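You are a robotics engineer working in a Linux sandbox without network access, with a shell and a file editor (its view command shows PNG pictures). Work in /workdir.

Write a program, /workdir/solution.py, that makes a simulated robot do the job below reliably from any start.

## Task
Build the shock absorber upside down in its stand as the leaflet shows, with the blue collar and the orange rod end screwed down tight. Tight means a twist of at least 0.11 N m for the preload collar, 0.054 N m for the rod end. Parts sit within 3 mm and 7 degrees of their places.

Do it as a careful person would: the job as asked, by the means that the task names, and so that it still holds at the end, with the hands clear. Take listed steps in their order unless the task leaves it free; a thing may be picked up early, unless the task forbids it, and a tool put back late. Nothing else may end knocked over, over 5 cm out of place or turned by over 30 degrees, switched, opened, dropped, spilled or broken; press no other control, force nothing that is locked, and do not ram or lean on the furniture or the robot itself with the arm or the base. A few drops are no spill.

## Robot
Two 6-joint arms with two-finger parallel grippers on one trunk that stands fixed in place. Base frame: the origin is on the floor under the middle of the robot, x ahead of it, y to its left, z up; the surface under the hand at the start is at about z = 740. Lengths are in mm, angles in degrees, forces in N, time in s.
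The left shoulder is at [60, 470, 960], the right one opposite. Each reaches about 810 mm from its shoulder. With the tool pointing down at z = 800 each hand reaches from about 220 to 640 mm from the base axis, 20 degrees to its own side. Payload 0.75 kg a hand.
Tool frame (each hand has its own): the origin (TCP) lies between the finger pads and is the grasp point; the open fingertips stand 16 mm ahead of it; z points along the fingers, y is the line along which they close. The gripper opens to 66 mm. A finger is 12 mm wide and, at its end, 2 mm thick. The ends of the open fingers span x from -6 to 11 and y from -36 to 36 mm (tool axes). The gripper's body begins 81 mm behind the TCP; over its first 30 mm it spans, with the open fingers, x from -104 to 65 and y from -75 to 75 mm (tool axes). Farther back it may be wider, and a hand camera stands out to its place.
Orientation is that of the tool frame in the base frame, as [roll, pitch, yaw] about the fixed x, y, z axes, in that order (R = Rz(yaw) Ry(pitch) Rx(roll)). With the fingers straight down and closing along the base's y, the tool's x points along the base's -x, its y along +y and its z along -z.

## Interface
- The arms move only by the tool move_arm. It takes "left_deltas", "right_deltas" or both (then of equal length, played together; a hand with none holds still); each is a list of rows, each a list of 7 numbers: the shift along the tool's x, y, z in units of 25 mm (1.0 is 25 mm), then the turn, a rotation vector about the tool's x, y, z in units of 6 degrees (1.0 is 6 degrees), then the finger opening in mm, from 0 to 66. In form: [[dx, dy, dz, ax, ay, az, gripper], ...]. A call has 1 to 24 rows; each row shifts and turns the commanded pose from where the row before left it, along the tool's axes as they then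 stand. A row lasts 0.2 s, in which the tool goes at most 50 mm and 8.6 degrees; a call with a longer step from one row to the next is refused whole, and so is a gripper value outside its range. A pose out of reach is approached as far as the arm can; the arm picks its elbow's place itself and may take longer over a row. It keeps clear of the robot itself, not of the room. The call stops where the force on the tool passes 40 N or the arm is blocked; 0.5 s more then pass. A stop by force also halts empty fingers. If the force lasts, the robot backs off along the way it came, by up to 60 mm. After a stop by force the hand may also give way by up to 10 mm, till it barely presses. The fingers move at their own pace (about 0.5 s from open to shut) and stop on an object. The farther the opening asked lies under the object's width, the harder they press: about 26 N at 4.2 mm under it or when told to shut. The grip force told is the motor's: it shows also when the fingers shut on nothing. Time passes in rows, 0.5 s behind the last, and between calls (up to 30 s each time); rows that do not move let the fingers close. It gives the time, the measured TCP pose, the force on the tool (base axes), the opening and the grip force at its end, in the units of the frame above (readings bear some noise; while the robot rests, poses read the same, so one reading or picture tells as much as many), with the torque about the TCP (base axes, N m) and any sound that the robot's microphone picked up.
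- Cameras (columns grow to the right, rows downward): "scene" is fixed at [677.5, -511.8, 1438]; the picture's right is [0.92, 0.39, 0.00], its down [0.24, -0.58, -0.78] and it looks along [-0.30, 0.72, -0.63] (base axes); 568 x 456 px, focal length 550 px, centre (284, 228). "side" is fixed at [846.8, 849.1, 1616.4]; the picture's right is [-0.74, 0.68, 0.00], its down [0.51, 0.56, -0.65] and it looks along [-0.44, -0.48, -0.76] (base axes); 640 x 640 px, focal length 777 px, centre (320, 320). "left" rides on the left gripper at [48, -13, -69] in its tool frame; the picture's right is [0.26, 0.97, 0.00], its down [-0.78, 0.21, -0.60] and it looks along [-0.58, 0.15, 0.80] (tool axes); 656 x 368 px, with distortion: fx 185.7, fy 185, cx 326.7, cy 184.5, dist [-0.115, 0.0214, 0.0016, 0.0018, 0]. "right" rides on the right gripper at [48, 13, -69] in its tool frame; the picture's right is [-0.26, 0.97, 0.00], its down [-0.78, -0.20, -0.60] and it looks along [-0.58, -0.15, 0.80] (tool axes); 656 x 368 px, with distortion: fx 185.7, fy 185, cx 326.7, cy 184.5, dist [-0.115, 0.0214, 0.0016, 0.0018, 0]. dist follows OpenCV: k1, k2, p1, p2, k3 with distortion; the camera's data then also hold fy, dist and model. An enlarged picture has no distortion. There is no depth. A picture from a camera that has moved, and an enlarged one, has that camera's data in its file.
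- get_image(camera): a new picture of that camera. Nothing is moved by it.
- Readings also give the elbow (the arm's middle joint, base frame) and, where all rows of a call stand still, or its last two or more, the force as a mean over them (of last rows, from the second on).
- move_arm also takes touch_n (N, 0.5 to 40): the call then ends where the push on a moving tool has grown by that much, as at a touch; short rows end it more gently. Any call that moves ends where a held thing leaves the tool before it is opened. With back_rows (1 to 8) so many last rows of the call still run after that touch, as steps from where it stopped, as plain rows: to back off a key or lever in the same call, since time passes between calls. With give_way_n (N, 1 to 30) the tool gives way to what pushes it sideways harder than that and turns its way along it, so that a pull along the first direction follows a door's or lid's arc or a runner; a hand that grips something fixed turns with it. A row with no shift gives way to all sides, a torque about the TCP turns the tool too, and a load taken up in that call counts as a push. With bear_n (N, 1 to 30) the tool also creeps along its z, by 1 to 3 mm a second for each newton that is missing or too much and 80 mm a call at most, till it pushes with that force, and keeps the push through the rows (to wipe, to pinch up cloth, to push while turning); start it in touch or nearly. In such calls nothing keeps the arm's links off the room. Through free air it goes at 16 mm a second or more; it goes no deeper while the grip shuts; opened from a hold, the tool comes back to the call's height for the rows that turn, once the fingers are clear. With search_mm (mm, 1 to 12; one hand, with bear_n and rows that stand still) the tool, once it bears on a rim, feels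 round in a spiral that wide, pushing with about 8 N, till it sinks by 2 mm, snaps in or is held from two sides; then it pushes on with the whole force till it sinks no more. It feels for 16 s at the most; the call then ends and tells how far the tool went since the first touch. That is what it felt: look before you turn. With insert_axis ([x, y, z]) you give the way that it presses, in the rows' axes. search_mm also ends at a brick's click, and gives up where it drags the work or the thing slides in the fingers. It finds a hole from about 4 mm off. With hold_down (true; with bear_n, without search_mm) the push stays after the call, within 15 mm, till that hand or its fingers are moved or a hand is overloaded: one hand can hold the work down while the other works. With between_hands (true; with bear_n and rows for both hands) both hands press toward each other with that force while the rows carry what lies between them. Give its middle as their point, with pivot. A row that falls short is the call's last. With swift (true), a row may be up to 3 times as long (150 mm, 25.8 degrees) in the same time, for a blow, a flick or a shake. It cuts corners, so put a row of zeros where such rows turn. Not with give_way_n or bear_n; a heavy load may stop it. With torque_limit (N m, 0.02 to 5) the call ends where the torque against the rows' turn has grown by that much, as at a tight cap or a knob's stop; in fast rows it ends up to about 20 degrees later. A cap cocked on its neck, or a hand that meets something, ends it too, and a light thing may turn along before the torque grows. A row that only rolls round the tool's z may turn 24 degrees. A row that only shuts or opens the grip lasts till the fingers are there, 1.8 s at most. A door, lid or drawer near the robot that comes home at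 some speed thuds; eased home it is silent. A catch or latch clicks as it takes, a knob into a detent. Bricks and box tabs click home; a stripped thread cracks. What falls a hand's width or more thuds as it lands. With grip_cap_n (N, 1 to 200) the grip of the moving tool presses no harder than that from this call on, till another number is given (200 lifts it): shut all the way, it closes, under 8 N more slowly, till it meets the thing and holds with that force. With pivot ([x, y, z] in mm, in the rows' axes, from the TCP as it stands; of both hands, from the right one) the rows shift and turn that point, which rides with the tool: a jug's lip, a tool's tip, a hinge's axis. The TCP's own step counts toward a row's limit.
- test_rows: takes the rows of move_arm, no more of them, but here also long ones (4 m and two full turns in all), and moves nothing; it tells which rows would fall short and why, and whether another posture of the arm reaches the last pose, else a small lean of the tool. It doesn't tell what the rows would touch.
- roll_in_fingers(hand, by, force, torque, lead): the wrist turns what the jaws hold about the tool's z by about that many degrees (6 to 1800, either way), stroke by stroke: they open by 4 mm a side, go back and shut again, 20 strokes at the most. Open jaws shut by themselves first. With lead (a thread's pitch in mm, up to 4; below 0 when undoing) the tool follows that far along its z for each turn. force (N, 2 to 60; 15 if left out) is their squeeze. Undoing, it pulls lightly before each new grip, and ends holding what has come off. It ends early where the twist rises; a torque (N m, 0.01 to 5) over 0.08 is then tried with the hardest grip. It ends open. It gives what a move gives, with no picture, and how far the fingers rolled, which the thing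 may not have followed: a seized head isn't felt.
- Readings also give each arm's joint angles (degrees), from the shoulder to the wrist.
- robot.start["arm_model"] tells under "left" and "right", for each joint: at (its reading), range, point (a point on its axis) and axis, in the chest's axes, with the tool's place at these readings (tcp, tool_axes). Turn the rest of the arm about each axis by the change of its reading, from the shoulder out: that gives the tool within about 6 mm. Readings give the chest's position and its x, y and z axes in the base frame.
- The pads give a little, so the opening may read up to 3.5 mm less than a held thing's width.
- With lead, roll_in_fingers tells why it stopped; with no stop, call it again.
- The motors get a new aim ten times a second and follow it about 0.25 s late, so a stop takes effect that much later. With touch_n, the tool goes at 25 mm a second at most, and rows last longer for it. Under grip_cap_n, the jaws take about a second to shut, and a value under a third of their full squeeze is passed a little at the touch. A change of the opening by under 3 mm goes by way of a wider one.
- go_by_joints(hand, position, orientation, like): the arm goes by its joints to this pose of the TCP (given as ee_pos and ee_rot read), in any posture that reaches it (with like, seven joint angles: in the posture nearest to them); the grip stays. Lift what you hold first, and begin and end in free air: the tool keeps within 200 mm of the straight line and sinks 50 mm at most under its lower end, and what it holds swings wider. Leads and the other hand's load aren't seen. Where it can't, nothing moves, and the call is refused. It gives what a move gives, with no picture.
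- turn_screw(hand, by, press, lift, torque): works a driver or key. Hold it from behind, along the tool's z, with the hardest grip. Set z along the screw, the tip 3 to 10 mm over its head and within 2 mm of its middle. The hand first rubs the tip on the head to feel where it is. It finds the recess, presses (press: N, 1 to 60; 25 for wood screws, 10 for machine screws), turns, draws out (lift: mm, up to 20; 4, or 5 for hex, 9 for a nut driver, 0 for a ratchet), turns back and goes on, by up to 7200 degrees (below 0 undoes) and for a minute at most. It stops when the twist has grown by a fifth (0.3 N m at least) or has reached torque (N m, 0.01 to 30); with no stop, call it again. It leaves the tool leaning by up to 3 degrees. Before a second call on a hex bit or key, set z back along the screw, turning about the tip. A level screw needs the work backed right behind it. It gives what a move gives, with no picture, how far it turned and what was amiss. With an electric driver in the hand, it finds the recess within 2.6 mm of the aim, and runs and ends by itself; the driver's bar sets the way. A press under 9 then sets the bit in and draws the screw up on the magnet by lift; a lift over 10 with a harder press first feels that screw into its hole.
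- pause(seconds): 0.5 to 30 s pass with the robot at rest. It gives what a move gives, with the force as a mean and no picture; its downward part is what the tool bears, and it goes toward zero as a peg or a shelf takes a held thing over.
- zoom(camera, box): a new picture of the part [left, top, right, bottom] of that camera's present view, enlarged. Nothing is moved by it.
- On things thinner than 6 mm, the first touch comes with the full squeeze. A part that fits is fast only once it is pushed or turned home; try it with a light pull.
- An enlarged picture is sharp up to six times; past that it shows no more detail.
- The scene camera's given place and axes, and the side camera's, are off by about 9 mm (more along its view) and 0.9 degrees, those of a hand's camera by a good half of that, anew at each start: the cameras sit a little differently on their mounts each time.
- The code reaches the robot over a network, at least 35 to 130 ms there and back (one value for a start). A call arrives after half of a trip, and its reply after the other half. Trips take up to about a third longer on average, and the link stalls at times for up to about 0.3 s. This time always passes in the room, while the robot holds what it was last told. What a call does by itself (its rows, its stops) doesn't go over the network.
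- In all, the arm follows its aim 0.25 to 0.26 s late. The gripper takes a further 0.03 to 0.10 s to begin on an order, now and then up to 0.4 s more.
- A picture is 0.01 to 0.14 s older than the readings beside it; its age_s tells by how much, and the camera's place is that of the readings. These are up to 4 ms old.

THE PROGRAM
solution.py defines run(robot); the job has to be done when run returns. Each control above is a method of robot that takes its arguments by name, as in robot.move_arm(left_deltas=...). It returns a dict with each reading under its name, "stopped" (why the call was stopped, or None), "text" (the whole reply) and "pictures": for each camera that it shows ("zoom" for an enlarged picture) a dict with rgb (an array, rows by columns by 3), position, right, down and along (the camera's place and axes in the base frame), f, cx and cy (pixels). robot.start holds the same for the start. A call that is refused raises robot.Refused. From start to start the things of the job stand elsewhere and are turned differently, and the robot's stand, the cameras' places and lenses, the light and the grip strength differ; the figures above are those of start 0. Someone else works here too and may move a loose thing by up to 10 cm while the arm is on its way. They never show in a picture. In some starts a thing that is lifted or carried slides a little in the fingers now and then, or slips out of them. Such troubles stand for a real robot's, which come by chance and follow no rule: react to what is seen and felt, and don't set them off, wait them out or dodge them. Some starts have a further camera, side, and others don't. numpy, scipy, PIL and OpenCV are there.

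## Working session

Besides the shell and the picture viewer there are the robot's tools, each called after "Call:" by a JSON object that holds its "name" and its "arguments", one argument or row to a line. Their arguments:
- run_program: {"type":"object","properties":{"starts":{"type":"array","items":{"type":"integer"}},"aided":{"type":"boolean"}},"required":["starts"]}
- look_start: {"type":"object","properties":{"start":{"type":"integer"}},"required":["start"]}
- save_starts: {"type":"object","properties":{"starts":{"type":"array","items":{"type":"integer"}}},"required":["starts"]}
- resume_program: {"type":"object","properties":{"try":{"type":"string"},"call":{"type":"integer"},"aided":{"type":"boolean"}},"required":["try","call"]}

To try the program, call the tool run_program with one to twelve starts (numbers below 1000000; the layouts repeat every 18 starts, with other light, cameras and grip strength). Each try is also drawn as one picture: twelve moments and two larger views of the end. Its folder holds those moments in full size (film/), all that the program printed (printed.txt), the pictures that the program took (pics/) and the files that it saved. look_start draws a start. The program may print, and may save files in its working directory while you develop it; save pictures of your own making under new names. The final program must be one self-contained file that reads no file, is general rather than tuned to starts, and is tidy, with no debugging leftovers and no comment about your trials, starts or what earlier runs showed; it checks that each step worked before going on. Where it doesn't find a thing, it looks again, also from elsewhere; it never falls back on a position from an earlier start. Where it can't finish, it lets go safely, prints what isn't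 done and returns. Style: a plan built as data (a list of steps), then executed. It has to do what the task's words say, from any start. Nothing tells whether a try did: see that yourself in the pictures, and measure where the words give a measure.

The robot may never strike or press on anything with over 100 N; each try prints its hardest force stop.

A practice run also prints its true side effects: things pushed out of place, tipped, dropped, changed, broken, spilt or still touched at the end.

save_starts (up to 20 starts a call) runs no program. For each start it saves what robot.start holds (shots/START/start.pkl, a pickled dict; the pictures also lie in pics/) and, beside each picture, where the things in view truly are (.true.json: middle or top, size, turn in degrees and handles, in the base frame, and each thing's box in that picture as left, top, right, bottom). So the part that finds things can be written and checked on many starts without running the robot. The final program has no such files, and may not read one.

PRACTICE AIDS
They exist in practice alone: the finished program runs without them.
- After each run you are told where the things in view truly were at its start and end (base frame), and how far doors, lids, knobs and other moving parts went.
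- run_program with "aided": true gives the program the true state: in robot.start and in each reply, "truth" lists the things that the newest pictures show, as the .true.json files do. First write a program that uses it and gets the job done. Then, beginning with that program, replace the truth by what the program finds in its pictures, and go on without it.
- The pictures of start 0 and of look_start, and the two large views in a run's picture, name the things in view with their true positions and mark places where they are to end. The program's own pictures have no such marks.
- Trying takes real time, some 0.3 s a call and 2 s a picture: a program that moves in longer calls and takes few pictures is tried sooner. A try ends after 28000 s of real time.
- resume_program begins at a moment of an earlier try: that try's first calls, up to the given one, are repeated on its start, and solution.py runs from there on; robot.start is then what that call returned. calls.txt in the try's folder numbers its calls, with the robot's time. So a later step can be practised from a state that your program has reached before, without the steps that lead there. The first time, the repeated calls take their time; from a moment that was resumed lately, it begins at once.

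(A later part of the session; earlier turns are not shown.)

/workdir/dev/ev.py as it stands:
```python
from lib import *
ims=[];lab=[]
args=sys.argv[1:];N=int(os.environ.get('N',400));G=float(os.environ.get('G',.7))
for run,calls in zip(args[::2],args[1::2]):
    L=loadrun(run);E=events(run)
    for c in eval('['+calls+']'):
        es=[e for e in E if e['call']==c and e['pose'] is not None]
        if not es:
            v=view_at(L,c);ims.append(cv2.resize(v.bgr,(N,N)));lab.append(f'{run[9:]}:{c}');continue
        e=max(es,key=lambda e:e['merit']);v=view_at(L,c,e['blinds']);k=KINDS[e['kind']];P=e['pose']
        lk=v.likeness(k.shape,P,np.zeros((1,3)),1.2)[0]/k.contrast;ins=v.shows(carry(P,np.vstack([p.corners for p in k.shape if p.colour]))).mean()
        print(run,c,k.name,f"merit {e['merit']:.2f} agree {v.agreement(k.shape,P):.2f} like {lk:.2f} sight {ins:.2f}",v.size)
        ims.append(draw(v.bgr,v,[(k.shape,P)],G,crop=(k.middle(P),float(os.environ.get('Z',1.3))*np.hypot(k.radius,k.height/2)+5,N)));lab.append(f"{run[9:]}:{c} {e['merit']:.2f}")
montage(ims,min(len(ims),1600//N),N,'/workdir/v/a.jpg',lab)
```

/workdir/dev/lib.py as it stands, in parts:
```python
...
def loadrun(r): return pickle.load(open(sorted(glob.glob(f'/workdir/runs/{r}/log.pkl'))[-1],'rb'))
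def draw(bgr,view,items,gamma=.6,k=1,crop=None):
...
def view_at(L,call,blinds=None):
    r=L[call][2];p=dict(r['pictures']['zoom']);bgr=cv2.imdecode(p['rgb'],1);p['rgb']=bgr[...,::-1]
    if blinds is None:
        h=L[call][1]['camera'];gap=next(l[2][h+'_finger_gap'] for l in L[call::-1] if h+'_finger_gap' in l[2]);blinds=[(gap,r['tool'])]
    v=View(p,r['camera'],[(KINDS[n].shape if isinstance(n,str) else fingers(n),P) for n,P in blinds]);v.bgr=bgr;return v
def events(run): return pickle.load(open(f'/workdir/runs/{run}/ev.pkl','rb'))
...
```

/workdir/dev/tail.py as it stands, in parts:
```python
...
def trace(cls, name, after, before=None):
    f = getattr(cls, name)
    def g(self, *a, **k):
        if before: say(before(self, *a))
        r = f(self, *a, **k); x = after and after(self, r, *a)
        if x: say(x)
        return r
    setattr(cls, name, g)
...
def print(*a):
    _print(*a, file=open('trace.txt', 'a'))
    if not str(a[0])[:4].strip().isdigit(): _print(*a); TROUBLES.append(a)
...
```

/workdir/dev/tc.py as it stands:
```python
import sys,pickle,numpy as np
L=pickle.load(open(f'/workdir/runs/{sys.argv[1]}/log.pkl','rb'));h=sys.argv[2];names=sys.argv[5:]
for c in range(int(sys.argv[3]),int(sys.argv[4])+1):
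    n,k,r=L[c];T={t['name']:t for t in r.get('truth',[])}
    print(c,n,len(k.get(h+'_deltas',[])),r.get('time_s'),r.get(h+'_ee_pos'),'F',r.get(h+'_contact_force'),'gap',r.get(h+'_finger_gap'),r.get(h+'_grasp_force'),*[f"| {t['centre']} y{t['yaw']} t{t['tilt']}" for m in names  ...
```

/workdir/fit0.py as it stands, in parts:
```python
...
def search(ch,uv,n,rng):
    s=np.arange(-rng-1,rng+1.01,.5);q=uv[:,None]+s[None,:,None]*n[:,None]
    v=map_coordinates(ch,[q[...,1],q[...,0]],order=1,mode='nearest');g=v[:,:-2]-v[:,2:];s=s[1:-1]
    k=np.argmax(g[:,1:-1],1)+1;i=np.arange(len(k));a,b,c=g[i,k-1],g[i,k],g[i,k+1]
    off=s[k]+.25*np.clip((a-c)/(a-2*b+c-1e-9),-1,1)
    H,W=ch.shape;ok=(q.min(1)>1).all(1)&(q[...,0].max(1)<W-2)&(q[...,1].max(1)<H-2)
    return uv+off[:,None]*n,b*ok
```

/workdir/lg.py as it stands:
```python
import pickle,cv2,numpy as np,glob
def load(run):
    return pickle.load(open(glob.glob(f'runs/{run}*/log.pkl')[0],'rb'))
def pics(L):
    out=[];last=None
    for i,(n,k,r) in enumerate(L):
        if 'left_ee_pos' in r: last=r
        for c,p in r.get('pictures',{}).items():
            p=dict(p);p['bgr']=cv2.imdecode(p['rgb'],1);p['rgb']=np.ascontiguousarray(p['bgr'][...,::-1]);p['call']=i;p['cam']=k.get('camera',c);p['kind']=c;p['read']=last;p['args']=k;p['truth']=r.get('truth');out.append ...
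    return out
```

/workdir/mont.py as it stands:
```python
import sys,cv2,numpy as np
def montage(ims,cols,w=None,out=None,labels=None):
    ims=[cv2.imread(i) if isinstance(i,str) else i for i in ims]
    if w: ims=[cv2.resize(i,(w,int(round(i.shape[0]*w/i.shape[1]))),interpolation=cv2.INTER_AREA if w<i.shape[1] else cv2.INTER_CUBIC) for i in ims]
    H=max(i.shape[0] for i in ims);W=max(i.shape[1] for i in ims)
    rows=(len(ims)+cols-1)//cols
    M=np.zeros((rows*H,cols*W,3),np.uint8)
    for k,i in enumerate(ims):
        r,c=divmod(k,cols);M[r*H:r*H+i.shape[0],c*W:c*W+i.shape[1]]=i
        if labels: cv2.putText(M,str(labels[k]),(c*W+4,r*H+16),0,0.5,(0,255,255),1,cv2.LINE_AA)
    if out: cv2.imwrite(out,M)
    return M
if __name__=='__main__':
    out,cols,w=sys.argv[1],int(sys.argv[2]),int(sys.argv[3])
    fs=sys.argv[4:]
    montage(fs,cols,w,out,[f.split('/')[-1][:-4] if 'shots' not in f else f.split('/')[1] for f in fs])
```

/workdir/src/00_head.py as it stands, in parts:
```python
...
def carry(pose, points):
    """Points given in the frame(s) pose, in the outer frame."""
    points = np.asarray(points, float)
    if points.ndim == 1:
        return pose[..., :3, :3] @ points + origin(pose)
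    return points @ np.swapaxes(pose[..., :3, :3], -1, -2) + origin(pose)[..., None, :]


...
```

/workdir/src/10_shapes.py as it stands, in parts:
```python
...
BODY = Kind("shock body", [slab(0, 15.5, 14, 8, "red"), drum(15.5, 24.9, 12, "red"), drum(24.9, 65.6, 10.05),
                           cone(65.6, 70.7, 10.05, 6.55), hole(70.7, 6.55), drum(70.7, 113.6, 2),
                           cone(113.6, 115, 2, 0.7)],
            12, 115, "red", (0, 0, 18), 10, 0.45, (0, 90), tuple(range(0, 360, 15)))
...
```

```bash
cd /workdir/dev; export OMP_NUM_THREADS=1 OPENBLAS_NUM_THREADS=1; cat slip.py; for b in 025 027 028; do python slip.py $b | cut -c1-170; done | head -90; python tc.py 028_start111 right 440 445 body
```

```text
from lib import *
import re
for d in sorted(glob.glob(f'/workdir/runs/{sys.argv[1]}_start*'),key=lambda d:int(d.split('start')[1])):
    s=int(d.split('start')[1]);L=pickle.load(open(d+'/log.pkl','rb'))
    K={h:Linkage(L[0][2],h) for h in ('left','right')};off={}
    for n,k,r in L[60:]:
        if n=='zoom':
            h=k['camera'];off[h]=K[h].angles(r['tool'])-K[h].angles(camera_pose(r['pictures']['zoom'])@inverse(nominal(L[0][2],h)))
    cur=None;print('==',s)
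    def flush():
        if cur and len(cur[2])>2:
            a=np.array([x[1] for x in cur[2]]);dd=a-a[0]
            out=[];last=np.zeros(4)
            for (i,_),e in zip(cur[2],dd):
                if (abs(e-last)>[2,2,1.6,2.5]).any(): out.append(f'{i}:{e.round().astype(int)}');last=e
            if out: print('  ',cur[0],cur[1],cur[2][0][0],'-',cur[2][-1][0],' '.join(out)[:230])
    for i,(n,k,r) in enumerate(L):
        if n!='move_arm': continue
        h='left' if 'left_deltas' in k else 'right'
        if k[h+'_deltas'][-1][6]!=0:
            if cur and cur[0]==h: flush();cur=None
            continue
        P=K[h].pose(K[h].angles(read_pose(r,h))+off[h]);T={t['name']:t for t in r.get('truth',[]) if t['name'] in [p.name for p in PARTS]}
        if not cur:
            g=r[h+'_finger_gap'];nm=min(PARTS,key=lambda p:abs(HANDLING[p].widths[1]-1.3-g)).name;cur=(h,nm,[])
        if cur[0]==h and cur[1] in T:
            t=T[cur[1]];kind=KINDS[cur[1]]
            if not cur[2]: loc=carry(inverse(P),np.array(t['centre']));ax=P[:3,:3].T@Z;t0=t['tilt'];H=HANDLING[kind];loc0=H.pad()+ax*(kind.height/2-H.hold);bias=np.array(t['centre'])-carry(P,loc0)
            cur[2].append((i,np.r_[carry(inverse(P),np.array(t['centre'])-bias),t['tilt']-angle_between(P[:3,:3]@ax,Z)]))
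== 72
   left shock body 94 - 124 123:[-2 -1 -1 -1]
   left preload collar 149 - 178 157:[ 0  0 -2  0]
   left preload collar 194 - 197 195:[-3 -2  0  0] 196:[-5  1  1  0] 197:[-1  2  0  0]
   left preload collar 205 - 211 209:[-2 -2  0  0] 210:[-4  1  0  0] 211:[-1  2  0  1]
   left preload collar 216 - 224 221:[-4 -2 -1 -1] 222:[-5  2 -2 -1] 223:[ 0  3 -1  0]
   left preload collar 230 - 259 234:[-4 -3 -1  0] 235:[-3 -3 -3  0] 243:[-5 -1 -4  1] 248:[-5 -1 -7  1] 252:[-4 -1 -8 -1] 258:[ -4   0 -10  -1]
   right bump stop 288 - 298 292:[ 1 -1  0 -3]
   left bump stop 314 - 340 317:[-1  0 -2  0]
   left coil spring 359 - 390 367:[ 0 -1 -2  0]
   left spring seat 408 - 427 411:[  1  -2   0 -30] 412:[  1  -2   0 -36]
   left spring seat 442 - 474 449:[ 0 -1 -2  0]
   right rod end 500 - 510 504:[ 0 -2  1 -2]
   left rod end 534 - 562 538:[ 3 -2 -3  1] 560:[ 0 -1 -3  1]
   left rod end 599 - 605 604:[-2  0  0  0]
   left rod end 611 - 615 615:[-2  0  0 -1]
   left rod end 664 - 670 669:[-2  0  0  1]
   left rod end 675 - 679 678:[-3  0  0  1]
== 73
   left preload collar 141 - 166 160:[ 1  1  1 -3]
   left preload collar 193 - 198 195:[-3 -2 -1  0] 196:[-4  1  0  0] 197:[-1  2 -1  0]
   left preload collar 204 - 209 206:[-1  0 -1  3] 208:[-3  1  0  4] 209:[-1  1 -1 -1]
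   left preload collar 216 - 262 221:[ 0  0 -2 -1] 223:[ 1  0 -4 -1] 231:[ 1  0 -6 -1] 233:[ 2  0 -8 -2] 247:[  3   0 -10   0] 260:[  5   0 -11   2]
== 74
   right preload collar 154 - 166 157:[-4 -3  0 -2] 158:[ -5   4   1 -15] 165:[ -3   5   0 -13]
   left preload collar 235 - 239 237:[-3 -1  0  0] 239:[-2  1  0  1]
   left preload collar 245 - 248 246:[-2 -2  0 -1] 247:[-4  1 -1 -1]
   left preload collar 253 - 258 255:[-4 -3 -1  0] 256:[-6  2 -1 -1]
   left preload collar 265 - 271 267:[-2 -2  0  0] 268:[-3  1  0  0]
   left preload collar 278 - 310 284:[-2 -1 -3  0] 293:[-2 -1 -5  0] 307:[-1 -2 -7  0]
   right rod end 571 - 581 574:[ 1  2  3 -2]
   left rod end 708 - 712 712:[2 1 0 0]
== 75
   left shock body 92 - 132 93:[4 0 7 0] 99:[ 5 -1 10  0]
   left preload collar 192 - 224 196:[-2 -1  0  0]
   left preload collar 240 - 244 241:[-2 -2  0  0] 242:[-2  1  1  0]
   left preload collar 252 - 257 254:[-3 -2 -1 -1] 255:[-4  1 -1 -1]
   left preload collar 274 - 316 278:[-2 -2  0  0] 279:[-4  1  0  0] 299:[-3  1 -2  0] 302:[-5  1 -4 -1] 307:[-7  2 -7 -1]
   left bump stop 332 - 361 340:[-2  0  0  0]
   left coil spring 378 - 408 381:[-1  0 -2  1]
   left spring seat 476 - 499 479:[-2  0 -2  0]
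   left rod end 520 - 549 528:[ 0 -2 -1 -2] 547:[-1  1 -1 -3]
   left rod end 643 - 648 646:[-2  0  1 -1]
   left rod end 674 - 697 680:[ 2  1  0 -1]
== 76
   left coil spring 93 - 102 94:[ 20 -16   4  -1] 95:[ 36 -15   6   0] 97:[45 -6  9 -1] 102:[ 34 -13   6   0]
   left shock body 122 - 150 128:[-2  1  0  1]
   left preload collar 229 - 232 230:[-2 -1  0  0] 231:[-3  1  0  0] 232:[0 1 0 0]
   left preload collar 239 - 244 243:[-3  1  0  0] 244:[-1  1  0  0]
   left preload collar 262 - 289 273:[-1 -2 -2 -1]
   right bump stop 305 - 316 309:[ 1 -2 -1  0]
   left bump stop 334 - 360 338:[ 0 -2  0  0]
   left coil spring 377 - 409 380:[-2  0  0  0]
   left rod end 512 - 547 522:[ 0 -2  0  0] 546:[-1  1  0 -2]
   left rod end 580 - 584 584:[-3 -1 -1  0]
== 77
   left shock body 101 - 125 108:[-1  2  1  0]
   left preload collar 183 - 218 192:[-2  1  1  0]
   left preload collar 237 - 242 239:[-3 -3 -1 -1] 240:[-4  2  0 -1] 241:[-1  2  0 -2]
   left preload collar 249 - 253 251:[-4 -3 -1  0] 252:[-5  2 -1  0] 253:[-2  3  0  0]
   left preload collar 265 - 268 266:[-2 -2  0  0] 267:[-4  2 -1 -1] 268:[-1  2 -1  0]
   left preload collar 275 - 310 279:[-4 -3  0 -3] 280:[-6 -1  0 -2] 288:[-6  1 -2 -1] 299:[-4  2 -4 -4]
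   left coil spring 376 - 408 383:[-2  0  1  0]
   left spring seat 428 - 457 431:[  0   0   0 -25] 432:[ -1   1   1 -46] 452:[ -2   1   0 -49] 455:[ -1   1   0 -52]
   left bump stop 531 - 536 534:[-3 -3 -1  0] 535:[-7  1 -1 -1]
   left rod end 567 - 571 570:[-2  0 -1  0]
   left rod end 643 - 648 647:[-2  0  0  1]
== 80
   left shock body 96 - 261 102:[-2  0  0  0] 103:[-3 -1  1  0] 131:[-3  0  1  6] 132:[-3  0  1  9] 136:[-3  0  2 -9] 174:[-3  0  1 -5] 178:[-2 -1  1 -8] 179:[-2  0  0 -4
   right preload collar 290 - 298 294:[-1 -2  1  0]
   left preload collar 316 - 353 319:[-3 -1 -2  0]
   left preload collar 371 - 377 375:[-4 -2 -1  0] 376:[-4  1 -1  0] 377:[-1  2  0  0]
   left preload collar 383 - 388 385:[-3 -1 -1 -1] 386:[-3  1 -1 -1] 387:[0 1 0 1]
   left preload collar 393 - 398 395:[-4 -2 -1 -2] 396:[-4  2 -1 -1] 397:[1 1 0 0]
   left preload collar 405 - 427 408:[-1  0 -3 -1] 422:[-1 -1 -5 -1]
   left bump stop 486 - 509 489:[-3 -1 -3 -2]
   left coil spring 530 - 602 539:[-2  0 -1  0] 556:[-2  1  1  0] 570:[-3 -1  0 -5] 592:[-3  1  0 -5] 602:[-4  1  0 -8]
   right spring seat 634 - 645 640:[-2 -2  0  0] 644:[-1 -1  0 -2]
   left spring seat 664 - 692 667:[-2 -2 -2  0]
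   left rod end 765 - 791 768:[ 1 -3 -2  0] 769:[ 3 -4 -2  0] 791:[ 0  0 -2  0]
   left rod end 808 - 813 811:[-2 -1  0  1] 813:[-1  1  0  0]
   left rod end 852 - 856 854:[-2 -2  0  0] 855:[-4  0  1 -1]
   left rod end 861 - 865 864:[-2  0  0 -1]
   left rod end 894 - 899 897:[ 3  2  0 -1] 898:[5 0 0 0]
   left rod end 915 - 938 918:[-2 -1  1 -1]
== 81
   left shock body 98 - 126 118:[ 0  2 -1 -1]
   right preload collar 151 - 162 155:[ 0  0 -2  0]
   left preload collar 194 - 226 208:[ 1 -2 -1  1]
   left preload collar 256 - 262 259:[-3 -2 -1 -1] 260:[-4  2 -1  0] 261:[-1  2 -1 -1]
440 zoom 0 None None F None gap None None | [314.0, 3.0, 750.0] y-53.0 t93
441 move_arm 5 977.1 [322.5, 5.0, 765.9] F [3.7, 6.8, -4.7] gap 18.5 32.4 | [313.0, 2.0, 752.0] y-53.0 t92
442 move_arm 6 978.9 [323.1, 6.5, 775.7] F [0.3, 0.7, -4.9] gap 18.5 32.6 | [314.0, 3.0, 762.0] y-53.0 t93
443 move_arm 5 980.5 [323.4, 6.7, 782.8] F [0.5, 1.7, -5.6] gap 18.5 33.5 | [314.0, 3.0, 769.0] y-53.0 t93
444 move_arm 4 982.0 [323.1, 7.2, 802.5] F [1.9, 3.5, 0.4] gap 0.0 25.7 | [310.0, 5.0, 750.0] y-53.0 t93
445 move_arm 1 983.0 [323.0, 7.1, 802.4] F [2.2, 2.5, -0.9] gap 40.0 0.0 | [310.0, 5.0, 750.0] y-53.0 t93Exception ignored on flushing sys.stdout:
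BrokenPipeError: [Errno 32] Broken pipe
Exception ignored on flushing sys.stdout:
BrokenPipeError: [Errno 32] Broken pipe
```

```bash
cd /workdir/dev; export OMP_NUM_THREADS=1 OPENBLAS_NUM_THREADS=1; awk '($1>=508 && $1<=625)' ../runs/028_start111/trace.txt | grep -v settle | cut -c1-230 | head -44; N=400 Z=0.9 python ev.py 028_start111 199,206,236,243,513,520,527,531 >/dev/null
```

```text
 508     grasp shock body 9.5 right direct=False lean 90 q [ 61. -27.  53.  -0.  64.  46.]
 509     travel right [325.   3. 854.] err [ 0.9 -1.9 -2.3] q [ 61. -34.  49.  -0.  75.  46.]
 510       see shock body 0.74 [312.2  -2.6 750.7] y-78.0 t93.4 | err [-1.8  0.4  0.7] y-74 t93
 510     grasp shock body 21.0 right direct=True lean 60 q [ 68. -39.  86. -48.  24.  98.]
 512     travel right [276. -29. 841.] err [ 0.4 -0.7  4.3] q [ 72. -55.  96. -42.  30.  94.]
 514       see shock body 0.68 [312.1  -2.7 750.3] y107.7 t93.0 | err [-1.9  0.3  0.3] y-74 t93
 520       see shock body 0.71 [312.1  -2.8 750.8] y-77.6 t92.7 | err [-1.9  0.2  0.8] y-74 t93
 521       grip right 0 -> 18.5
 522       see shock body 0.70 [311.9  -2.5 750.6] y-77.8 t92.3 | err [-2.1  0.5  0.6] y-75 t93
 522       see shock body 0.70 [312.   -2.5 750.6] y-77.8 t92.3 | err [-2.   0.5  0.6] y-75 t93
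 522       in hand [ 2.8 -0.2 13.2] axis [50.8 -0.3] gap 18.5
 527       see shock body 0.59 [311.8  -2.8 785. ] y-78.3 t93.0 | err [-1.2  0.2  0. ] y-75 t93
 527       see shock body 0.70 [312.3  -2.7 784.7] y-78.3 t93.0 | err [-0.7  0.3 -0.3] y-75 t93
 527       in hand [ 2.2 -0.3 13.8] axis [51.1 -0.3] gap 18.5
 527   insert shock body
 530     travel right [384.  83. 843.] err [-1.2  1.6  1.4] q [ 45. -24.  54.  78.  55.  70.]
 531       see shock body 0.80 [378.8  96.8 847.7] y-117.5 t1.1 | err [-2.2  0.8 -1.3] y172 t1
 531       in hand [ 2.2 -0.2 13.8] axis [51.  -0.3] gap 18.5
 532       see stand 0.62 [373.5 115.8 755.3] y62.6 t0.0 | err [-1.5  0.8  0.3] y62 t0
 536       lower to 775.3 True (0.7,-1.0,6.0|3) (1.3,-0.7,4.9|1) (-0.8,1.1,-1.2|2)
 537       see shock body 0.82 [372.5 115.3 831.6] y-116.4 t0.3 | err [-1.5  0.3 -1.4] y173 t1
 537       in hand [ 2.1 -0.2 13.8] axis [51.  -0.3] gap 18.5
 563       lower to 766.3 False (-0.5,0.4,8.3|0) (-0.6,0.4,8.0|2) (0.1,-0.4,7.8|1) (0.8,-0.9,3.2|2) (1.2,0.0,4.2|2) (0.7,-1.9,4.4|1) (-0.8,-0.8,3.0|1) (-0.9,-0.8,3.0|1) (0.9,1.4,3.0|1) (1.7,2.1,2.9|4) (0.2,1.6,2.9|3) (0.1,1.5,2.8|
 564       see shock body 0.82 [375.9 113.9 826.4] y-114.5 t4.1 | err [-2.1  0.9 -0.6] y174 t4
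 564       in hand [ 2.2 -0.2 13.9] axis [51.  -0.2] gap 18.5
 566     travel right [385.  82. 843.] err [-2.2 -2.1 -4.4] q [ 45. -23.  54.  76.  55.  71.]
 567       see shock body 0.82 [377.8  92.7 841.4] y-116.8 t0.6 | err [-2.2  0.7 -0.6] y172 t1
 567       in hand [ 2.3 -0.2 13.9] axis [50.9 -0.1] gap 18.5
 568       see stand 0.55 [373.5 115.5 755.6] y62.6 t0.0 | err [-1.5  0.5  0.6] y62 t0
 579       lower to 775.6 True (0.4,-0.4,13.2|1) (0.2,0.2,9.6|3) (0.4,0.7,5.8|2) (2.1,-0.3,4.1|2) (-0.0,0.4,1.7|-0) (0.5,0.2,2.1|1) (1.9,-0.1,1.4|2) (-0.6,1.0,2.1|1) (0.4,0.9,2.5|2) (1.0,-0.2,-0.0|3)
 580       see shock body 0.82 [374.6 114.2 833. ] y-107.6 t2.0 | err [-2.4  0.2 -1. ] y-179 t2
 580       in hand [ 2.2 -0.2 13.9] axis [51.  -0.1] gap 18.5
 594       lower to 766.6 False (-0.5,-0.1,6.3|-0) (1.0,-0.5,3.4|3) (0.3,-0.2,3.0|-1) (1.2,0.7,2.6|4) (-0.7,0.4,3.0|2) (-0.5,0.7,2.8|2) (-0.0,0.7,2.6|2) (0.1,0.7,2.5|2) (0.2,0.7,2.7|2) (3.4,0.6,2.6|5) (-0.3,0.7,2.7|4) (0.6,0.8,2.5
 595       see shock body 0.83 [374.4 113.  826.4] y-106.5 t4.0 | err [-1.6  1.  -0.6] y-179 t4
 595       in hand [ 2.3 -0.2 14. ] axis [51.  -0.1] gap 18.5
 597     travel right [385.  82. 843.] err [ 1.  -4.  -4.2] q [ 45. -24.  54.  76.  55.  71.]
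 598       see shock body 0.78 [381.3  90.6 841.9] y-117.2 t0.4 | err [-1.7  0.6 -1.1] y170 t0
 598       in hand [ 2.3 -0.2 13.9] axis [50.9 -0.1] gap 18.5
 599       see stand 0.55 [373.6 115.6 755.2] y62.6 t0.0 | err [-1.4  0.6  0.2] y62 t0
 605       lower to 775.2 False (0.0,-0.0,5.7|-4) (2.2,-0.0,7.3|2) (2.5,1.3,9.9|2) (0.5,-1.2,12.4|2) (1.2,-1.4,10.1|2)
 606       see shock body 0.80 [375.3 114.7 842.7] y-125.0 t1.3 | err [-1.7  0.7 -1.3] y163 t1
 606       in hand [ 2.3 -0.2 14. ] axis [50.9 -0.1] gap 18.5Traceback (most recent call last):
  File "/workdir/dev/ev.py", line 9, in <module>
    v=view_at(L,c);ims.append(cv2.resize(v.bgr,(N,N)));lab.append(f'{run[9:]}:{c}');continue
  File "/workdir/dev/lib.py", line 66, in view_at
    r=L[call][2];p=dict(r['pictures']['zoom']);bgr=cv2.imdecode(p['rgb'],1);p['rgb']=bgr[...,::-1]
                        ~~~~~~~~~~~~~^^^^^^^^
KeyError: 'zoom'
```

View /workdir/v/a.jpg

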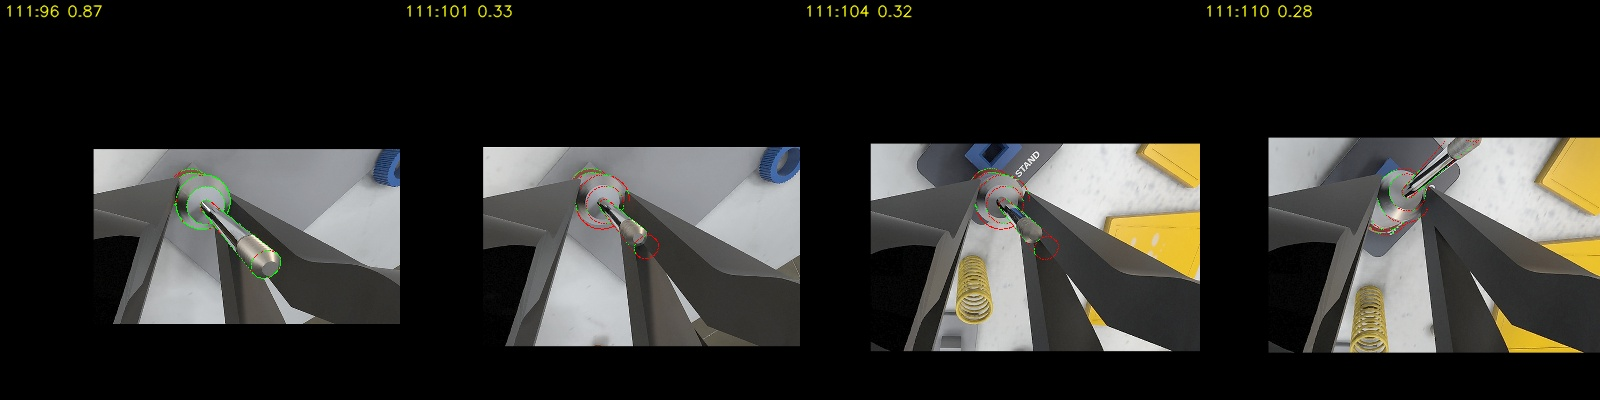

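```bash
cd /workdir/dev; export OMP_NUM_THREADS=1 OPENBLAS_NUM_THREADS=1; cat > t1.py <<'EOF'
from lib import *
run='028_start111';L=loadrun(run);E=events(run);ims=[];lab=[]
for c in (196,199,206,233,236,243,351,382,425,483,510,514):
    e=max([e for e in E if e['call']==c],key=lambda e:e['merit']);v=view_at(L,c,e['blinds']);P=e['pose']
    ims.append(draw(v.bgr,v,[(BODY.shape,P)],.7,crop=(carry(P,Z*18),28,266)));lab.append(f"{c} {e['merit']:.2f}")
montage(ims,6,266,'/workdir/v/a.jpg',lab)
EOF
python t1.py
```

```text
(no output)
```

View /workdir/v/a.jpg

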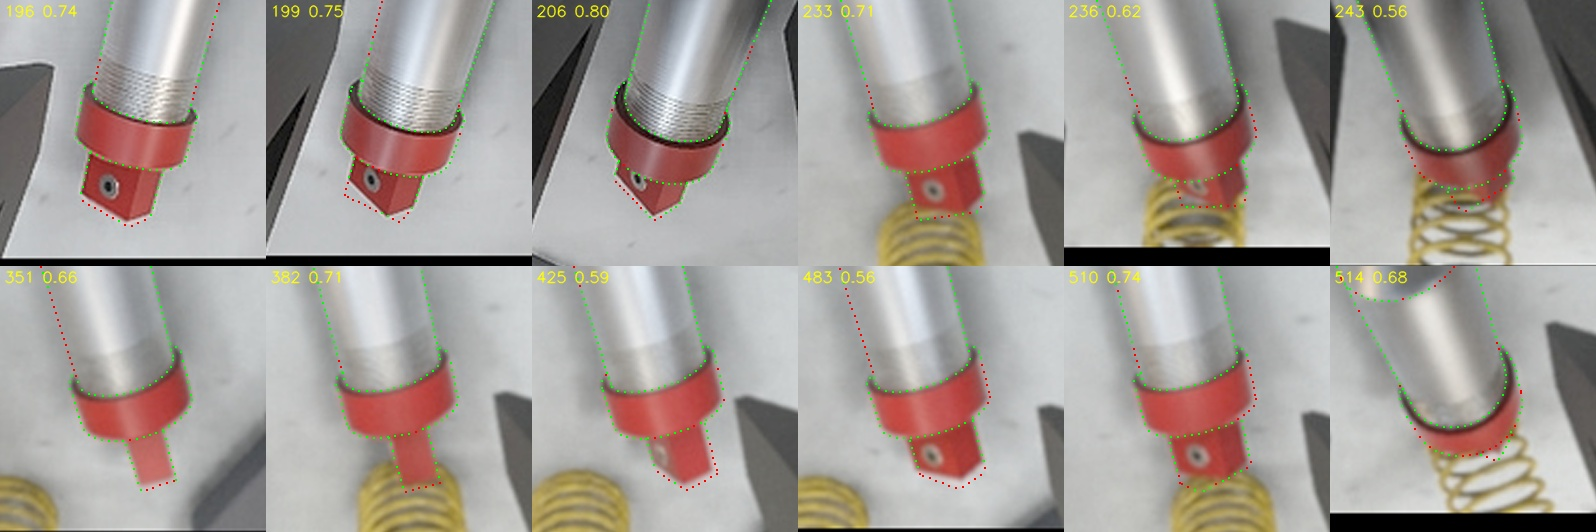

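```bash
cd /workdir/dev; export OMP_NUM_THREADS=1 OPENBLAS_NUM_THREADS=1
awk '($1>=133 && $1<=200)' ../runs/028_start108/trace.txt | cut -c1-260 | head -60
```

```text
 142       lower to 766.1 True (-0.0,-1.0,7.7|2) (0.3,-0.8,7.5|1) (0.7,0.1,7.3|1) (-1.0,1.0,7.0|1) (-0.7,0.9,6.8|2) (1.2,-0.1,2.5|2) (0.8,-1.1,2.0|2) (0.7,-0.3,1.8|0) (0.8,-0.3,1.5|1) (-0.6,0.2,1.1|2) (-0.9,-0.3,-0.9|2) (-0.8,-0.4,-1.1|2) (-0.5,-0.5,-1.3|2) (0
 143       lower to 761.1 True (1.0,-0.4,-0.1|3)
 148       lower to 755.6 True (1.2,-0.4,2.0|3) (1.1,-0.1,0.7|2) (-0.1,0.1,-0.3|8) (0.6,-0.3,-0.3|-0) (0.7,-0.4,-0.2|1)
 149       see shock body 0.87 [350.8 242.5 812.8] y-8.8 t0.6 | err [-0.2  4.5 -0.2] y-16 t1
 149       in hand [ 2.9  0.1 12.2] axis [-4.8  0.4] gap 18.7
 149     leave shock body rel 0.0 z 813.0 stand 163.0
 153     travel left [373. 239. 921.] err [-0.3  1.2 -1.1] q [-36. -68.  92.   0.  66. -30.]
 154       see stand 0.80 [351.6 241.8 754.4] y163.2 t0.0 | err [-0.4  4.8 -0.6] y163 t0
 155       see shock body 0.87 [351.7 242.1 811.9] y163.2 t0.3 | err [-0.3  5.1 -1.1] y-16 t0
 155 STEP put the preload collar on  t=269 real=642 cpu=77
 155     grasp preload collar 1.9 left direct=True lean 10 q [-52. -43.  89.   1.  54.   3.]
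 156     travel left [313. 144. 846.] err [ 0.3 -0.8 -0.3] q [-53. -51.  82.   1.  69.   3.]
 157       see preload collar 0.82 [300.5 154.6 744.2] y-6.2 t2.6 | err [1.5 4.6 0.2] y94 t0
 157     grasp preload collar 1.9 left direct=True lean 10 q [-53. -43.  88.   1.  54.   6.]
 158     travel left [310. 138. 846.] err [ 1.5  1.5 -1.1] q [-53. -51.  82.   1.  69.   6.]
 160       see preload collar 0.74 [300.4 154.5 744.7] y-3.9 t177.0 | err [1.4 4.5 0.7] y94 t0
 161       settle [ 2.8 -3.7  9.7] [0.3 0.9 0.2] ang 0.3 F2
 169       settle [-0.6  0.4  3.7] [-1.5  1.   0.4] [-1.3  1.   0.3] [-0.9  0.7  0.3] [-0.9  0.7  0.3] [-0.9  0.7  0.2] [-0.9  0.6  0.2] [-0.7  0.5  0.1] ang 0.4 F21
 170       see preload collar 0.74 [300.4 154.1 745.7] y150.5 t0.3 | err [1.4 4.1 1.7] y94 t0
 177    !! stops so far: 1, the hardest at 40 N / stopped in row 3 (left hand): the force on the tool passed its limit at 40 N (the readings are from after the stop); the commanded pose is now the measured one
 178     grasp preload collar 1.9 left direct=True lean 10 q [-51. -43.  89.  -4.  54. -16.]
 179     travel left [317. 144. 847.] err [-1.4  0.4 -1.4] q [-50. -51.  82.  -3.  69. -17.]
 180       see preload collar 0.82 [300.3 154.5 744.2] y-17.3 t177.9 | err [1.3 4.5 0.2] y94 t0
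 180     grasp preload collar 2.0 left direct=True lean 10 q [-51. -43.  89.  -4.  54. -18.]
 181     travel left [317. 145. 846.] err [ 1.2 -0.  -1.2] q [-50. -51.  83.  -4.  67. -18.]
 183       see preload collar 0.74 [300.4 154.6 744.6] y-8.2 t176.6 | err [1.4 4.6 0.6] y94 t0
 184       settle [ 1.1 -1.7  9.7] [0.7 0.8 0. ] ang 0.2 F2
 186       settle [ 1.8 -0.1  5.2] [0.  0.6 0.2] ang 0.1 F5
 187       see preload collar 0.74 [300.  154.8 745.9] y-173.6 t0.1 | err [1.  4.8 1.9] y94 t0
 187       settle [ 0.5  0.4 -1.2] ang 0.1 F0
 188       grip left 0 -> 30.8
 189       see preload collar 0.63 [300.1 155.  746.3] y135.5 t0.3 | err [1.1 5.  1.3] y95 t0
 189       see preload collar 0.64 [300.1 155.  746.4] y135.5 t0.3 | err [1.1 5.  1.4] y95 t0
 189       in hand [ 2.6 -0.  10.3] axis [ 9.7 -0. ] gap 30.8
 189       trim left -0.3
 191       see preload collar 0.64 [299.4 153.8 780.2] y135.7 t0.2 | err [1.4 4.8 1.2] y95 t0
 191       see preload collar 0.64 [299.4 153.8 780.2] y135.7 t0.2 | err [1.4 4.8 1.2] y95 t0
 191       in hand [ 2.6 -0.  10.3] axis [ 9.9 -0. ] gap 30.8
 191   insert preload collar
 192     travel left [374. 228. 903.] err [-0.6  2.3  0.7] q [-37. -59.  83.  -1.  76.  -4.]
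 193       see preload collar 0.72 [369.6 232.7 892.6] y133.0 t0.8 | err [ 0.6  3.7 -0.4] y92 t0
 193       see preload collar 0.73 [369.6 232.8 892.7] y133.0 t0.9 | err [ 0.6  3.8 -0.3] y92 t0
 193       in hand [ 2.6 -0.  10.3] axis [9.7 0. ] gap 30.8
 194       see stand 0.95 [352.4 241.4 754.9] y163.1 t0.0 | err [ 0.4  4.4 -0.1] y163 t0
 195       shaft tip off [ -0.1  -0.3 115. ] [352.5 241.7 812.4] y163.1 t0.2 | err [ 0.5  4.7 -0.6] y-16 t0
 199       lower to 874.9 True (1.0,-0.9,6.8|-1) (1.6,-1.2,1.6|2) (0.2,0.5,-0.5|1)
 200       see preload collar 0.73 [352.3 241.4 878.9] y133.4 t0.2 | err [ 1.3  4.4 -0.1] y92 t1
 200       see preload collar 0.73 [352.3 241.4 878.9] y133.4 t0.2 | err [ 1.3  4.4 -0.1] y92 t1
 200       in hand [ 2.6 -0.  10.2] axis [9.5 0. ] gap 30.8
```

```bash
cd /workdir/dev; export OMP_NUM_THREADS=1 OPENBLAS_NUM_THREADS=1; python tc.py 028_start108 left 161 176 | cut -c1-100 | head -16; python tc.py 028_start108 left 170 170 collar holder stand seat "rod end"; python tc.py 028_start108 left 186 188 | cut -c1-100; N=533 Z=2 python ev.py 028_start108 160,170,187; cat > t2.py <<'EOF'
import glob,re
for f in sorted(glob.glob('/workdir/runs/02[578]*/trace.txt')):
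    for l in open(f):
        m=re.search(r'settle .* F(-?\d+)$',l)
        if m and int(m[1])>=8: print(f.split('/')[3],l.strip()[-150:])
EOF
python t2.py
```

```text
161 move_arm 5 286.2 [303.3, 147.8, 776.7] F [0.5, -1.6, 2.3] gap 45.6 0.0
162 move_arm 5 287.8 [301.0, 150.0, 762.3] F [1.7, -2.1, 3.0] gap 45.6 0.0
163 move_arm 3 289.0 [300.2, 150.5, 759.0] F [-1.5, 1.2, 7.2] gap 45.6 0.0
164 move_arm 4 290.4 [300.4, 150.5, 758.9] F [-1.3, 0.4, 11.7] gap 46.0 0.1
165 move_arm 4 291.8 [300.9, 150.3, 758.9] F [-2.3, 1.8, 14.7] gap 45.6 0.0
166 move_arm 4 293.1 [300.9, 150.3, 758.9] F [-2.1, 2.3, 17.2] gap 45.6 0.1
167 move_arm 4 294.5 [300.9, 150.3, 758.8] F [-6.7, 8.1, 18.0] gap 45.6 0.0
168 move_arm 4 295.9 [300.9, 150.2, 758.8] F [-9.1, 11.3, 17.5] gap 45.6 0.0
169 move_arm 4 297.3 [301.0, 150.2, 758.8] F [-6.4, 6.9, 21.4] gap 45.6 0.1
170 zoom 0 None None F None gap None None
171 move_arm 4 298.8 [300.9, 150.2, 758.8] F [-10.3, 10.8, 23.0] gap 45.6 0.1
172 move_arm 4 300.2 [300.9, 150.3, 758.8] F [-9.9, 8.6, 23.7] gap 45.6 0.1
173 move_arm 4 301.6 [301.0, 150.3, 758.8] F [-11.0, 10.6, 24.9] gap 45.6 0.1
174 move_arm 4 303.0 [301.0, 150.2, 758.8] F [-15.7, 18.3, 26.0] gap 45.6 0.1
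175 move_arm 4 304.4 [301.0, 150.2, 758.7] F [-12.8, 14.3, 29.2] gap 45.6 0.1
176 move_arm 4 305.7 [301.0, 150.2, 758.7] F [-15.9, 18.1, 29.8] gap 45.6 0.0
170 zoom 0 None None F None gap None None | [299.0, 150.0, 744.0] y94.0 t0 | [381.0, -5.0, 751.0] y-90.0 t0 | [352.0, 237.0, 755.0] y163.0 t0 | [316.0, 12.0, 749.0] y-116.0 t27 | [458.0, -77.0, 753.0] y86.0 t0
186 move_arm 4 328.2 [303.5, 151.2, 759.2] F [1.8, -0.8, 5.4] gap 45.6 0.0
187 zoom 0 None None F None gap None None
188 move_arm 1 329.4 [303.4, 150.9, 759.1] F [2.3, -1.2, 11.0] gap 30.8 20.2
028_start108 160 preload collar merit 0.74 agree 0.74 like 1.32 sight 1.00 [656 373]
028_start108 170 preload collar merit 0.74 agree 0.74 like 1.08 sight 1.00 [656 373]
028_start108 187 preload collar merit 0.74 agree 0.74 like 0.91 sight 1.00 [656 373]
025_start72 142       settle [0.1 0.1 2.6] [-0.6  1.1 -0.7] [-0.5  1.  -0.7] [-0.4  0.7 -0.7] ang 0.3 F17
025_start80 312       settle [-0.6  1.2  3.1] [-0.1  0.3 -1.2] ang 0.1 F8
025_start81 150       settle [-1.9 -0.3 -0.9] [-0.1 -0.6 -0.7] ang 0.3 F8
025_start85 392       settle [-0.7  0.4  3.1] [-0.7  1.8 -0.6] [-0.6  1.6 -0.8] [-0.6  1.5 -0.8] [-0.5  1.  -0.8] [-0.4  0.9 -0.9] ang 0.3 F18
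027_start85 339       settle [0.7 2.  4.4] [ 1.2 -3.2  1.5] [ 0.8 -1.6 -0.3] [ 0.6 -1.6 -0.3] [-1.   0.6 -0.1] [-0.8  0.7 -0.1] [-0.6  0.6 -0.1] ang 0.4 F9
027_start88 192       settle [2.3 1.6 3.7] [ 0.7  1.1 -0.3] [ 0.7  1.  -0.2] [ 0.6  0.7 -0.3] ang 0.1 F11
027_start88 194       settle [ 0.8  0.6 -1.1] [ 0.8  0.4 -0.8] ang 0.1 F11
028_start108 le [-0.6  0.4  3.7] [-1.5  1.   0.4] [-1.3  1.   0.3] [-0.9  0.7  0.3] [-0.9  0.7  0.3] [-0.9  0.7  0.2] [-0.9  0.6  0.2] [-0.7  0.5  0.1] ang 0.4 F21
028_start116 166       settle [-1.   0.1  2.3] [-1.  -0.1  0.4] ang 0.1 F11
028_start119 tle [-0.8 -0.7  7.8] [ 0.2 -2.  -0.6] [ 0.5 -2.1 -0.7] [-0.1 -1.5 -0.6] [-0.1 -1.7 -0.6] [-1.3  0.5 -0.4] [-1.1  0.4 -0.5] [-0.9  0.2 -0.7] ang 0.3 F8
028_start122 186       settle [-0.1  1.   4. ] [-1.2 -0.7 -0.6] [-1.2 -0.7 -0.6] [-1.1 -0.5 -0.7] [-1.  -0.5 -0.7] [-0.4  0.2 -0.8] ang 0.1 F17
028_start123 304       settle [-0.6  1.  -0.8] [-0.5  0.9 -0.8] [-0.2  0.4 -0.8] ang 0.1 F9
```

View /workdir/v/a.jpg

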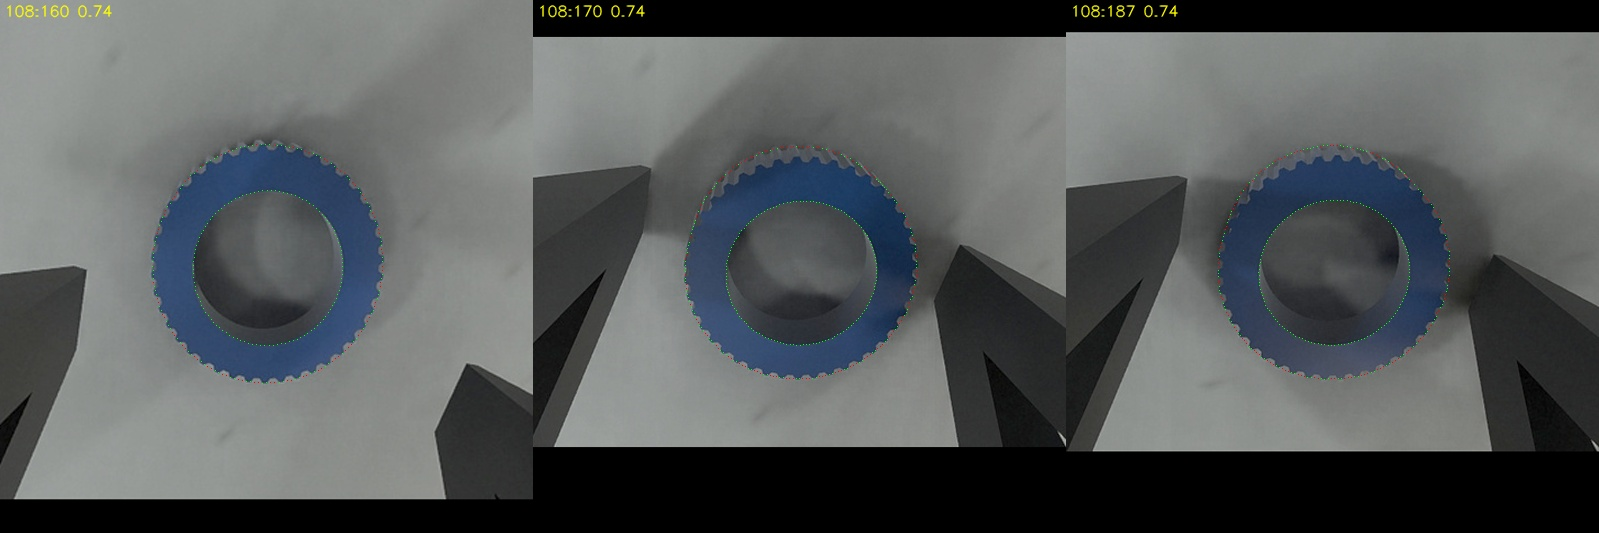

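```bash
cd /workdir/dev; export OMP_NUM_THREADS=1 OPENBLAS_NUM_THREADS=1; awk '($1>=488 && $1<=532)' ../runs/028_start112/trace.txt | cut -c1-200 | head -40; echo; awk '($1>=575 && $1<=600)' ../runs/028_start108/trace.txt | cut -c1-220 | head -24; N=400 Z=1.3 python ev.py 028_start112 $(awk '($1>=500 && $1<=524) && /see rod/ {print $1}' ../runs/028_start112/trace.txt | uniq | tail -5| paste -sd,) 028_start108 $(awk '($1>=580 && $1<=597) && /see rod/ {print $1}' ../runs/028_start108/trace.txt | uniq | tail -3| paste -sd,) >/dev/null
```

```text
 488       see rod end 0.79 [ 292.  -110.6  753.2] y99.7 t0.3 | err [-2.   5.4  0.2] y100 t0
 488       settle [-0.5  0.1 -0.9] ang 0.2 F0
 489       grip right 0 -> 6.8
 490       see rod end 0.77 [ 292.9 -109.8  753.4] y99.6 t0.3 | err [-2.1  5.2 -0.6] y98 t0
 490       in hand [ 0.6 -0.  11.1] axis [-5.1  0.2] gap 6.8
 490       trim right -0.1
 492       see rod end 0.74 [ 293.2 -108.3  786.4] y99.9 t0.3 | err [-1.8  4.7 -0.6] y99 t1
 492       see rod end 0.74 [ 293.2 -108.3  786.4] y99.9 t0.3 | err [-1.8  4.7 -0.6] y99 t1
 492       in hand [ 0.6 -0.1 11. ] axis [-5.1  0.2] gap 6.8
 492   set_down rod end
 494     travel right [310.  -0. 798.] err [ 2.3 -0.7  0.4] q [ 62. -35.  63.  -0.  57.   2.]
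 495       see rod end 0.79 [312.3  -0.8 783.7] y59.7 t0.3 | err [-2.7  5.2 -0.3] y59 t1
 495       in hand [ 0.6 -0.  11. ] axis [-5.1  0.2] gap 6.8
 500       lower to 739.5 True (-1.5,-1.4,7.6|2) (-0.7,0.1,3.1|2) (-0.1,1.6,-0.1|5) (0.0,1.6,-0.1|3)
 502     grasp rod end 0.2 left direct=True lean 0 q [-62. -29.  57.   0.  62.  58.]
 507     travel left [310.  -0. 858.] err [-4.4 -5.7 -7.4] q [-63. -35.  52.   1.  74.  57.]
 508       see rod end 0.70 [311.2  -0.3 752. ] y59.9 t9.2 | err [-1.8  3.7 -1. ] y59 t0
 508     grasp rod end 0.5 left direct=True lean 0 q [-60. -34.  66.  -8.  50.  65.]
 509     travel left [314.  16. 858.] err [-0.5  3.4 -1.5] q [-58. -44.  67.  -7.  61.  65.]
 511       see rod end 0.63 [311.9   0.5 753.5] y61.8 t10.6 | err [-1.1  4.5  0.5] y59 t0
 512       settle [ 0.6 -0.8 12.7] [-0.6 -0.7 -2.2] ang 0.3 F-2
 515       settle [0.  1.4 6.2] [ 0.9 -0.5  0. ] [ 0.3 -0.8  0.2] ang 0.1 F1
 516       see rod end 0.43 [311.3   0.4 753.8] y58.3 t16.3 | err [-1.7  4.4  0.8] y59 t0
 518       settle [ 0.7 -1.  -0. ] [ 0.7 -1.2 -0. ] [ 0.3 -0.6 -0.2] ang 6.4 F1
 519       grip left 0 -> 7.0
 520       see rod end 0.03 [311.2   0.6 753.9] y58.3 t16.2 | err [-2.8  4.6 -0.1] y63 t4
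 520       see rod end 0.03 [311.2   0.6 753.9] y58.3 t16.2 | err [-2.8  4.6 -0.1] y63 t4
 520       in hand [ 0.9 -0.2 11.7] axis [ 6.4 -0.5] gap 7.0
 522       see rod end 0.14 [310.    2.4 786.4] y58.5 t15.9 | err [-2.   4.4 -0.6] y63 t4
 522       see rod end 0.39 [310.6   2.1 779.9] y58.5 t15.9 | err [-1.4  4.1 -7.1] y63 t4
 522       in hand [ 1.9 -0.1 18.3] axis [ 6.4 -0.5] gap 6.8
 522   insert rod end
 522   set_down rod end
 524     travel left [314.   1. 805.] err [ 1.1 -0.3  2.2] q [-59. -31.  53.  -6.  70. -60.]
 525       see rod end 0.33 [311.1  -0.4 785.8] y179.8 t0.5 | err [-1.9  4.6 -7.2] y-177 t14
 525       see rod end 0.33 [311.1  -0.4 785.8] y179.8 t0.5 | err [-1.9  4.6 -7.2] y-177 t14
 525       in hand [ 1.9 -0.1 18.3] axis [ 6.4 -0.5] gap 6.8
 528       lower to 739.5 True (-1.4,1.1,3.7|2) (-1.6,3.2,-4.5|2)
 531     grasp rod end 0.3 left direct=True lean 0 q [-62. -29.  57.   0.  62. -62.]
 532     travel left [310.  -0. 859.] err [-1.2 -1.2  0.1] q [-62. -37.  53.  -0.  74. -61.]

 579       lower to 739.5 True (2.0,0.3,12.1|2) (2.8,2.0,11.0|2) (0.6,0.0,6.9|2) (-0.3,-1.4,2.0|3) (0.1,0.1,-0.1|3)
 581     grasp rod end 0.1 left direct=True lean 0 q [-66. -31.  62.   0.  60.  24.]
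 585     travel left [270.  -5. 858.] err [-1.6 -1.7 -6.5] q [-67. -38.  58.   1.  72.  23.]
 586       see rod end 0.70 [278.   -7.8 752.2] y90.1 t9.5 | err [ 4.   2.2 -0.8] y90 t0
 586     grasp rod end 0.8 left direct=True lean 0 q [-66. -36.  72.   3.  45.  21.]
 587     travel left [268.   6. 858.] err [-0.8  1.1 -1.1] q [-67. -47.  73.   3.  55.  21.]
 589       see rod end 0.62 [277.9  -7.5 753.6] y90.3 t15.3 | err [3.9 2.5 0.6] y90 t0
 590       settle [ 2.1 -0.9 11.7] [-0.2  0.8 -0.5] ang 0.3 F-3
 592       settle [-1.5  0.6  6. ] [ 0.1 -0.6  0.1] ang 0.3 F2
 593       see rod end 0.49 [279.8 -12.1 752.7] y95.3 t18.4 | err [ 5.8 -2.1 -0.3] y90 t0
 594     grasp rod end 9.7 left direct=True lean 0 q [-68. -39.  80.  10.  32. -82.]
 595     travel left [259.  14. 853.] err [-0.5 -2.1  3. ] q [-69. -53.  85.   8.  40. -81.]
 596       see rod end 0.87 [276.   -5.4 752.6] y89.6 t0.2 | err [ 2.   4.6 -0.4] y90 t0
 596     grasp rod end 0.1 left direct=True lean 0 q [-66. -31.  61.  -0.  60.  25.]
 598     travel left [276.  -6. 858.] err [-0.8 -0.7  0.6] q [-66. -39.  57.  -0.  71.  25.]
 600       see rod end 0.73 [276.1  -6.3 753.4] y89.9 t0.3 | err [2.1 3.7 0.4] y90 t0
```

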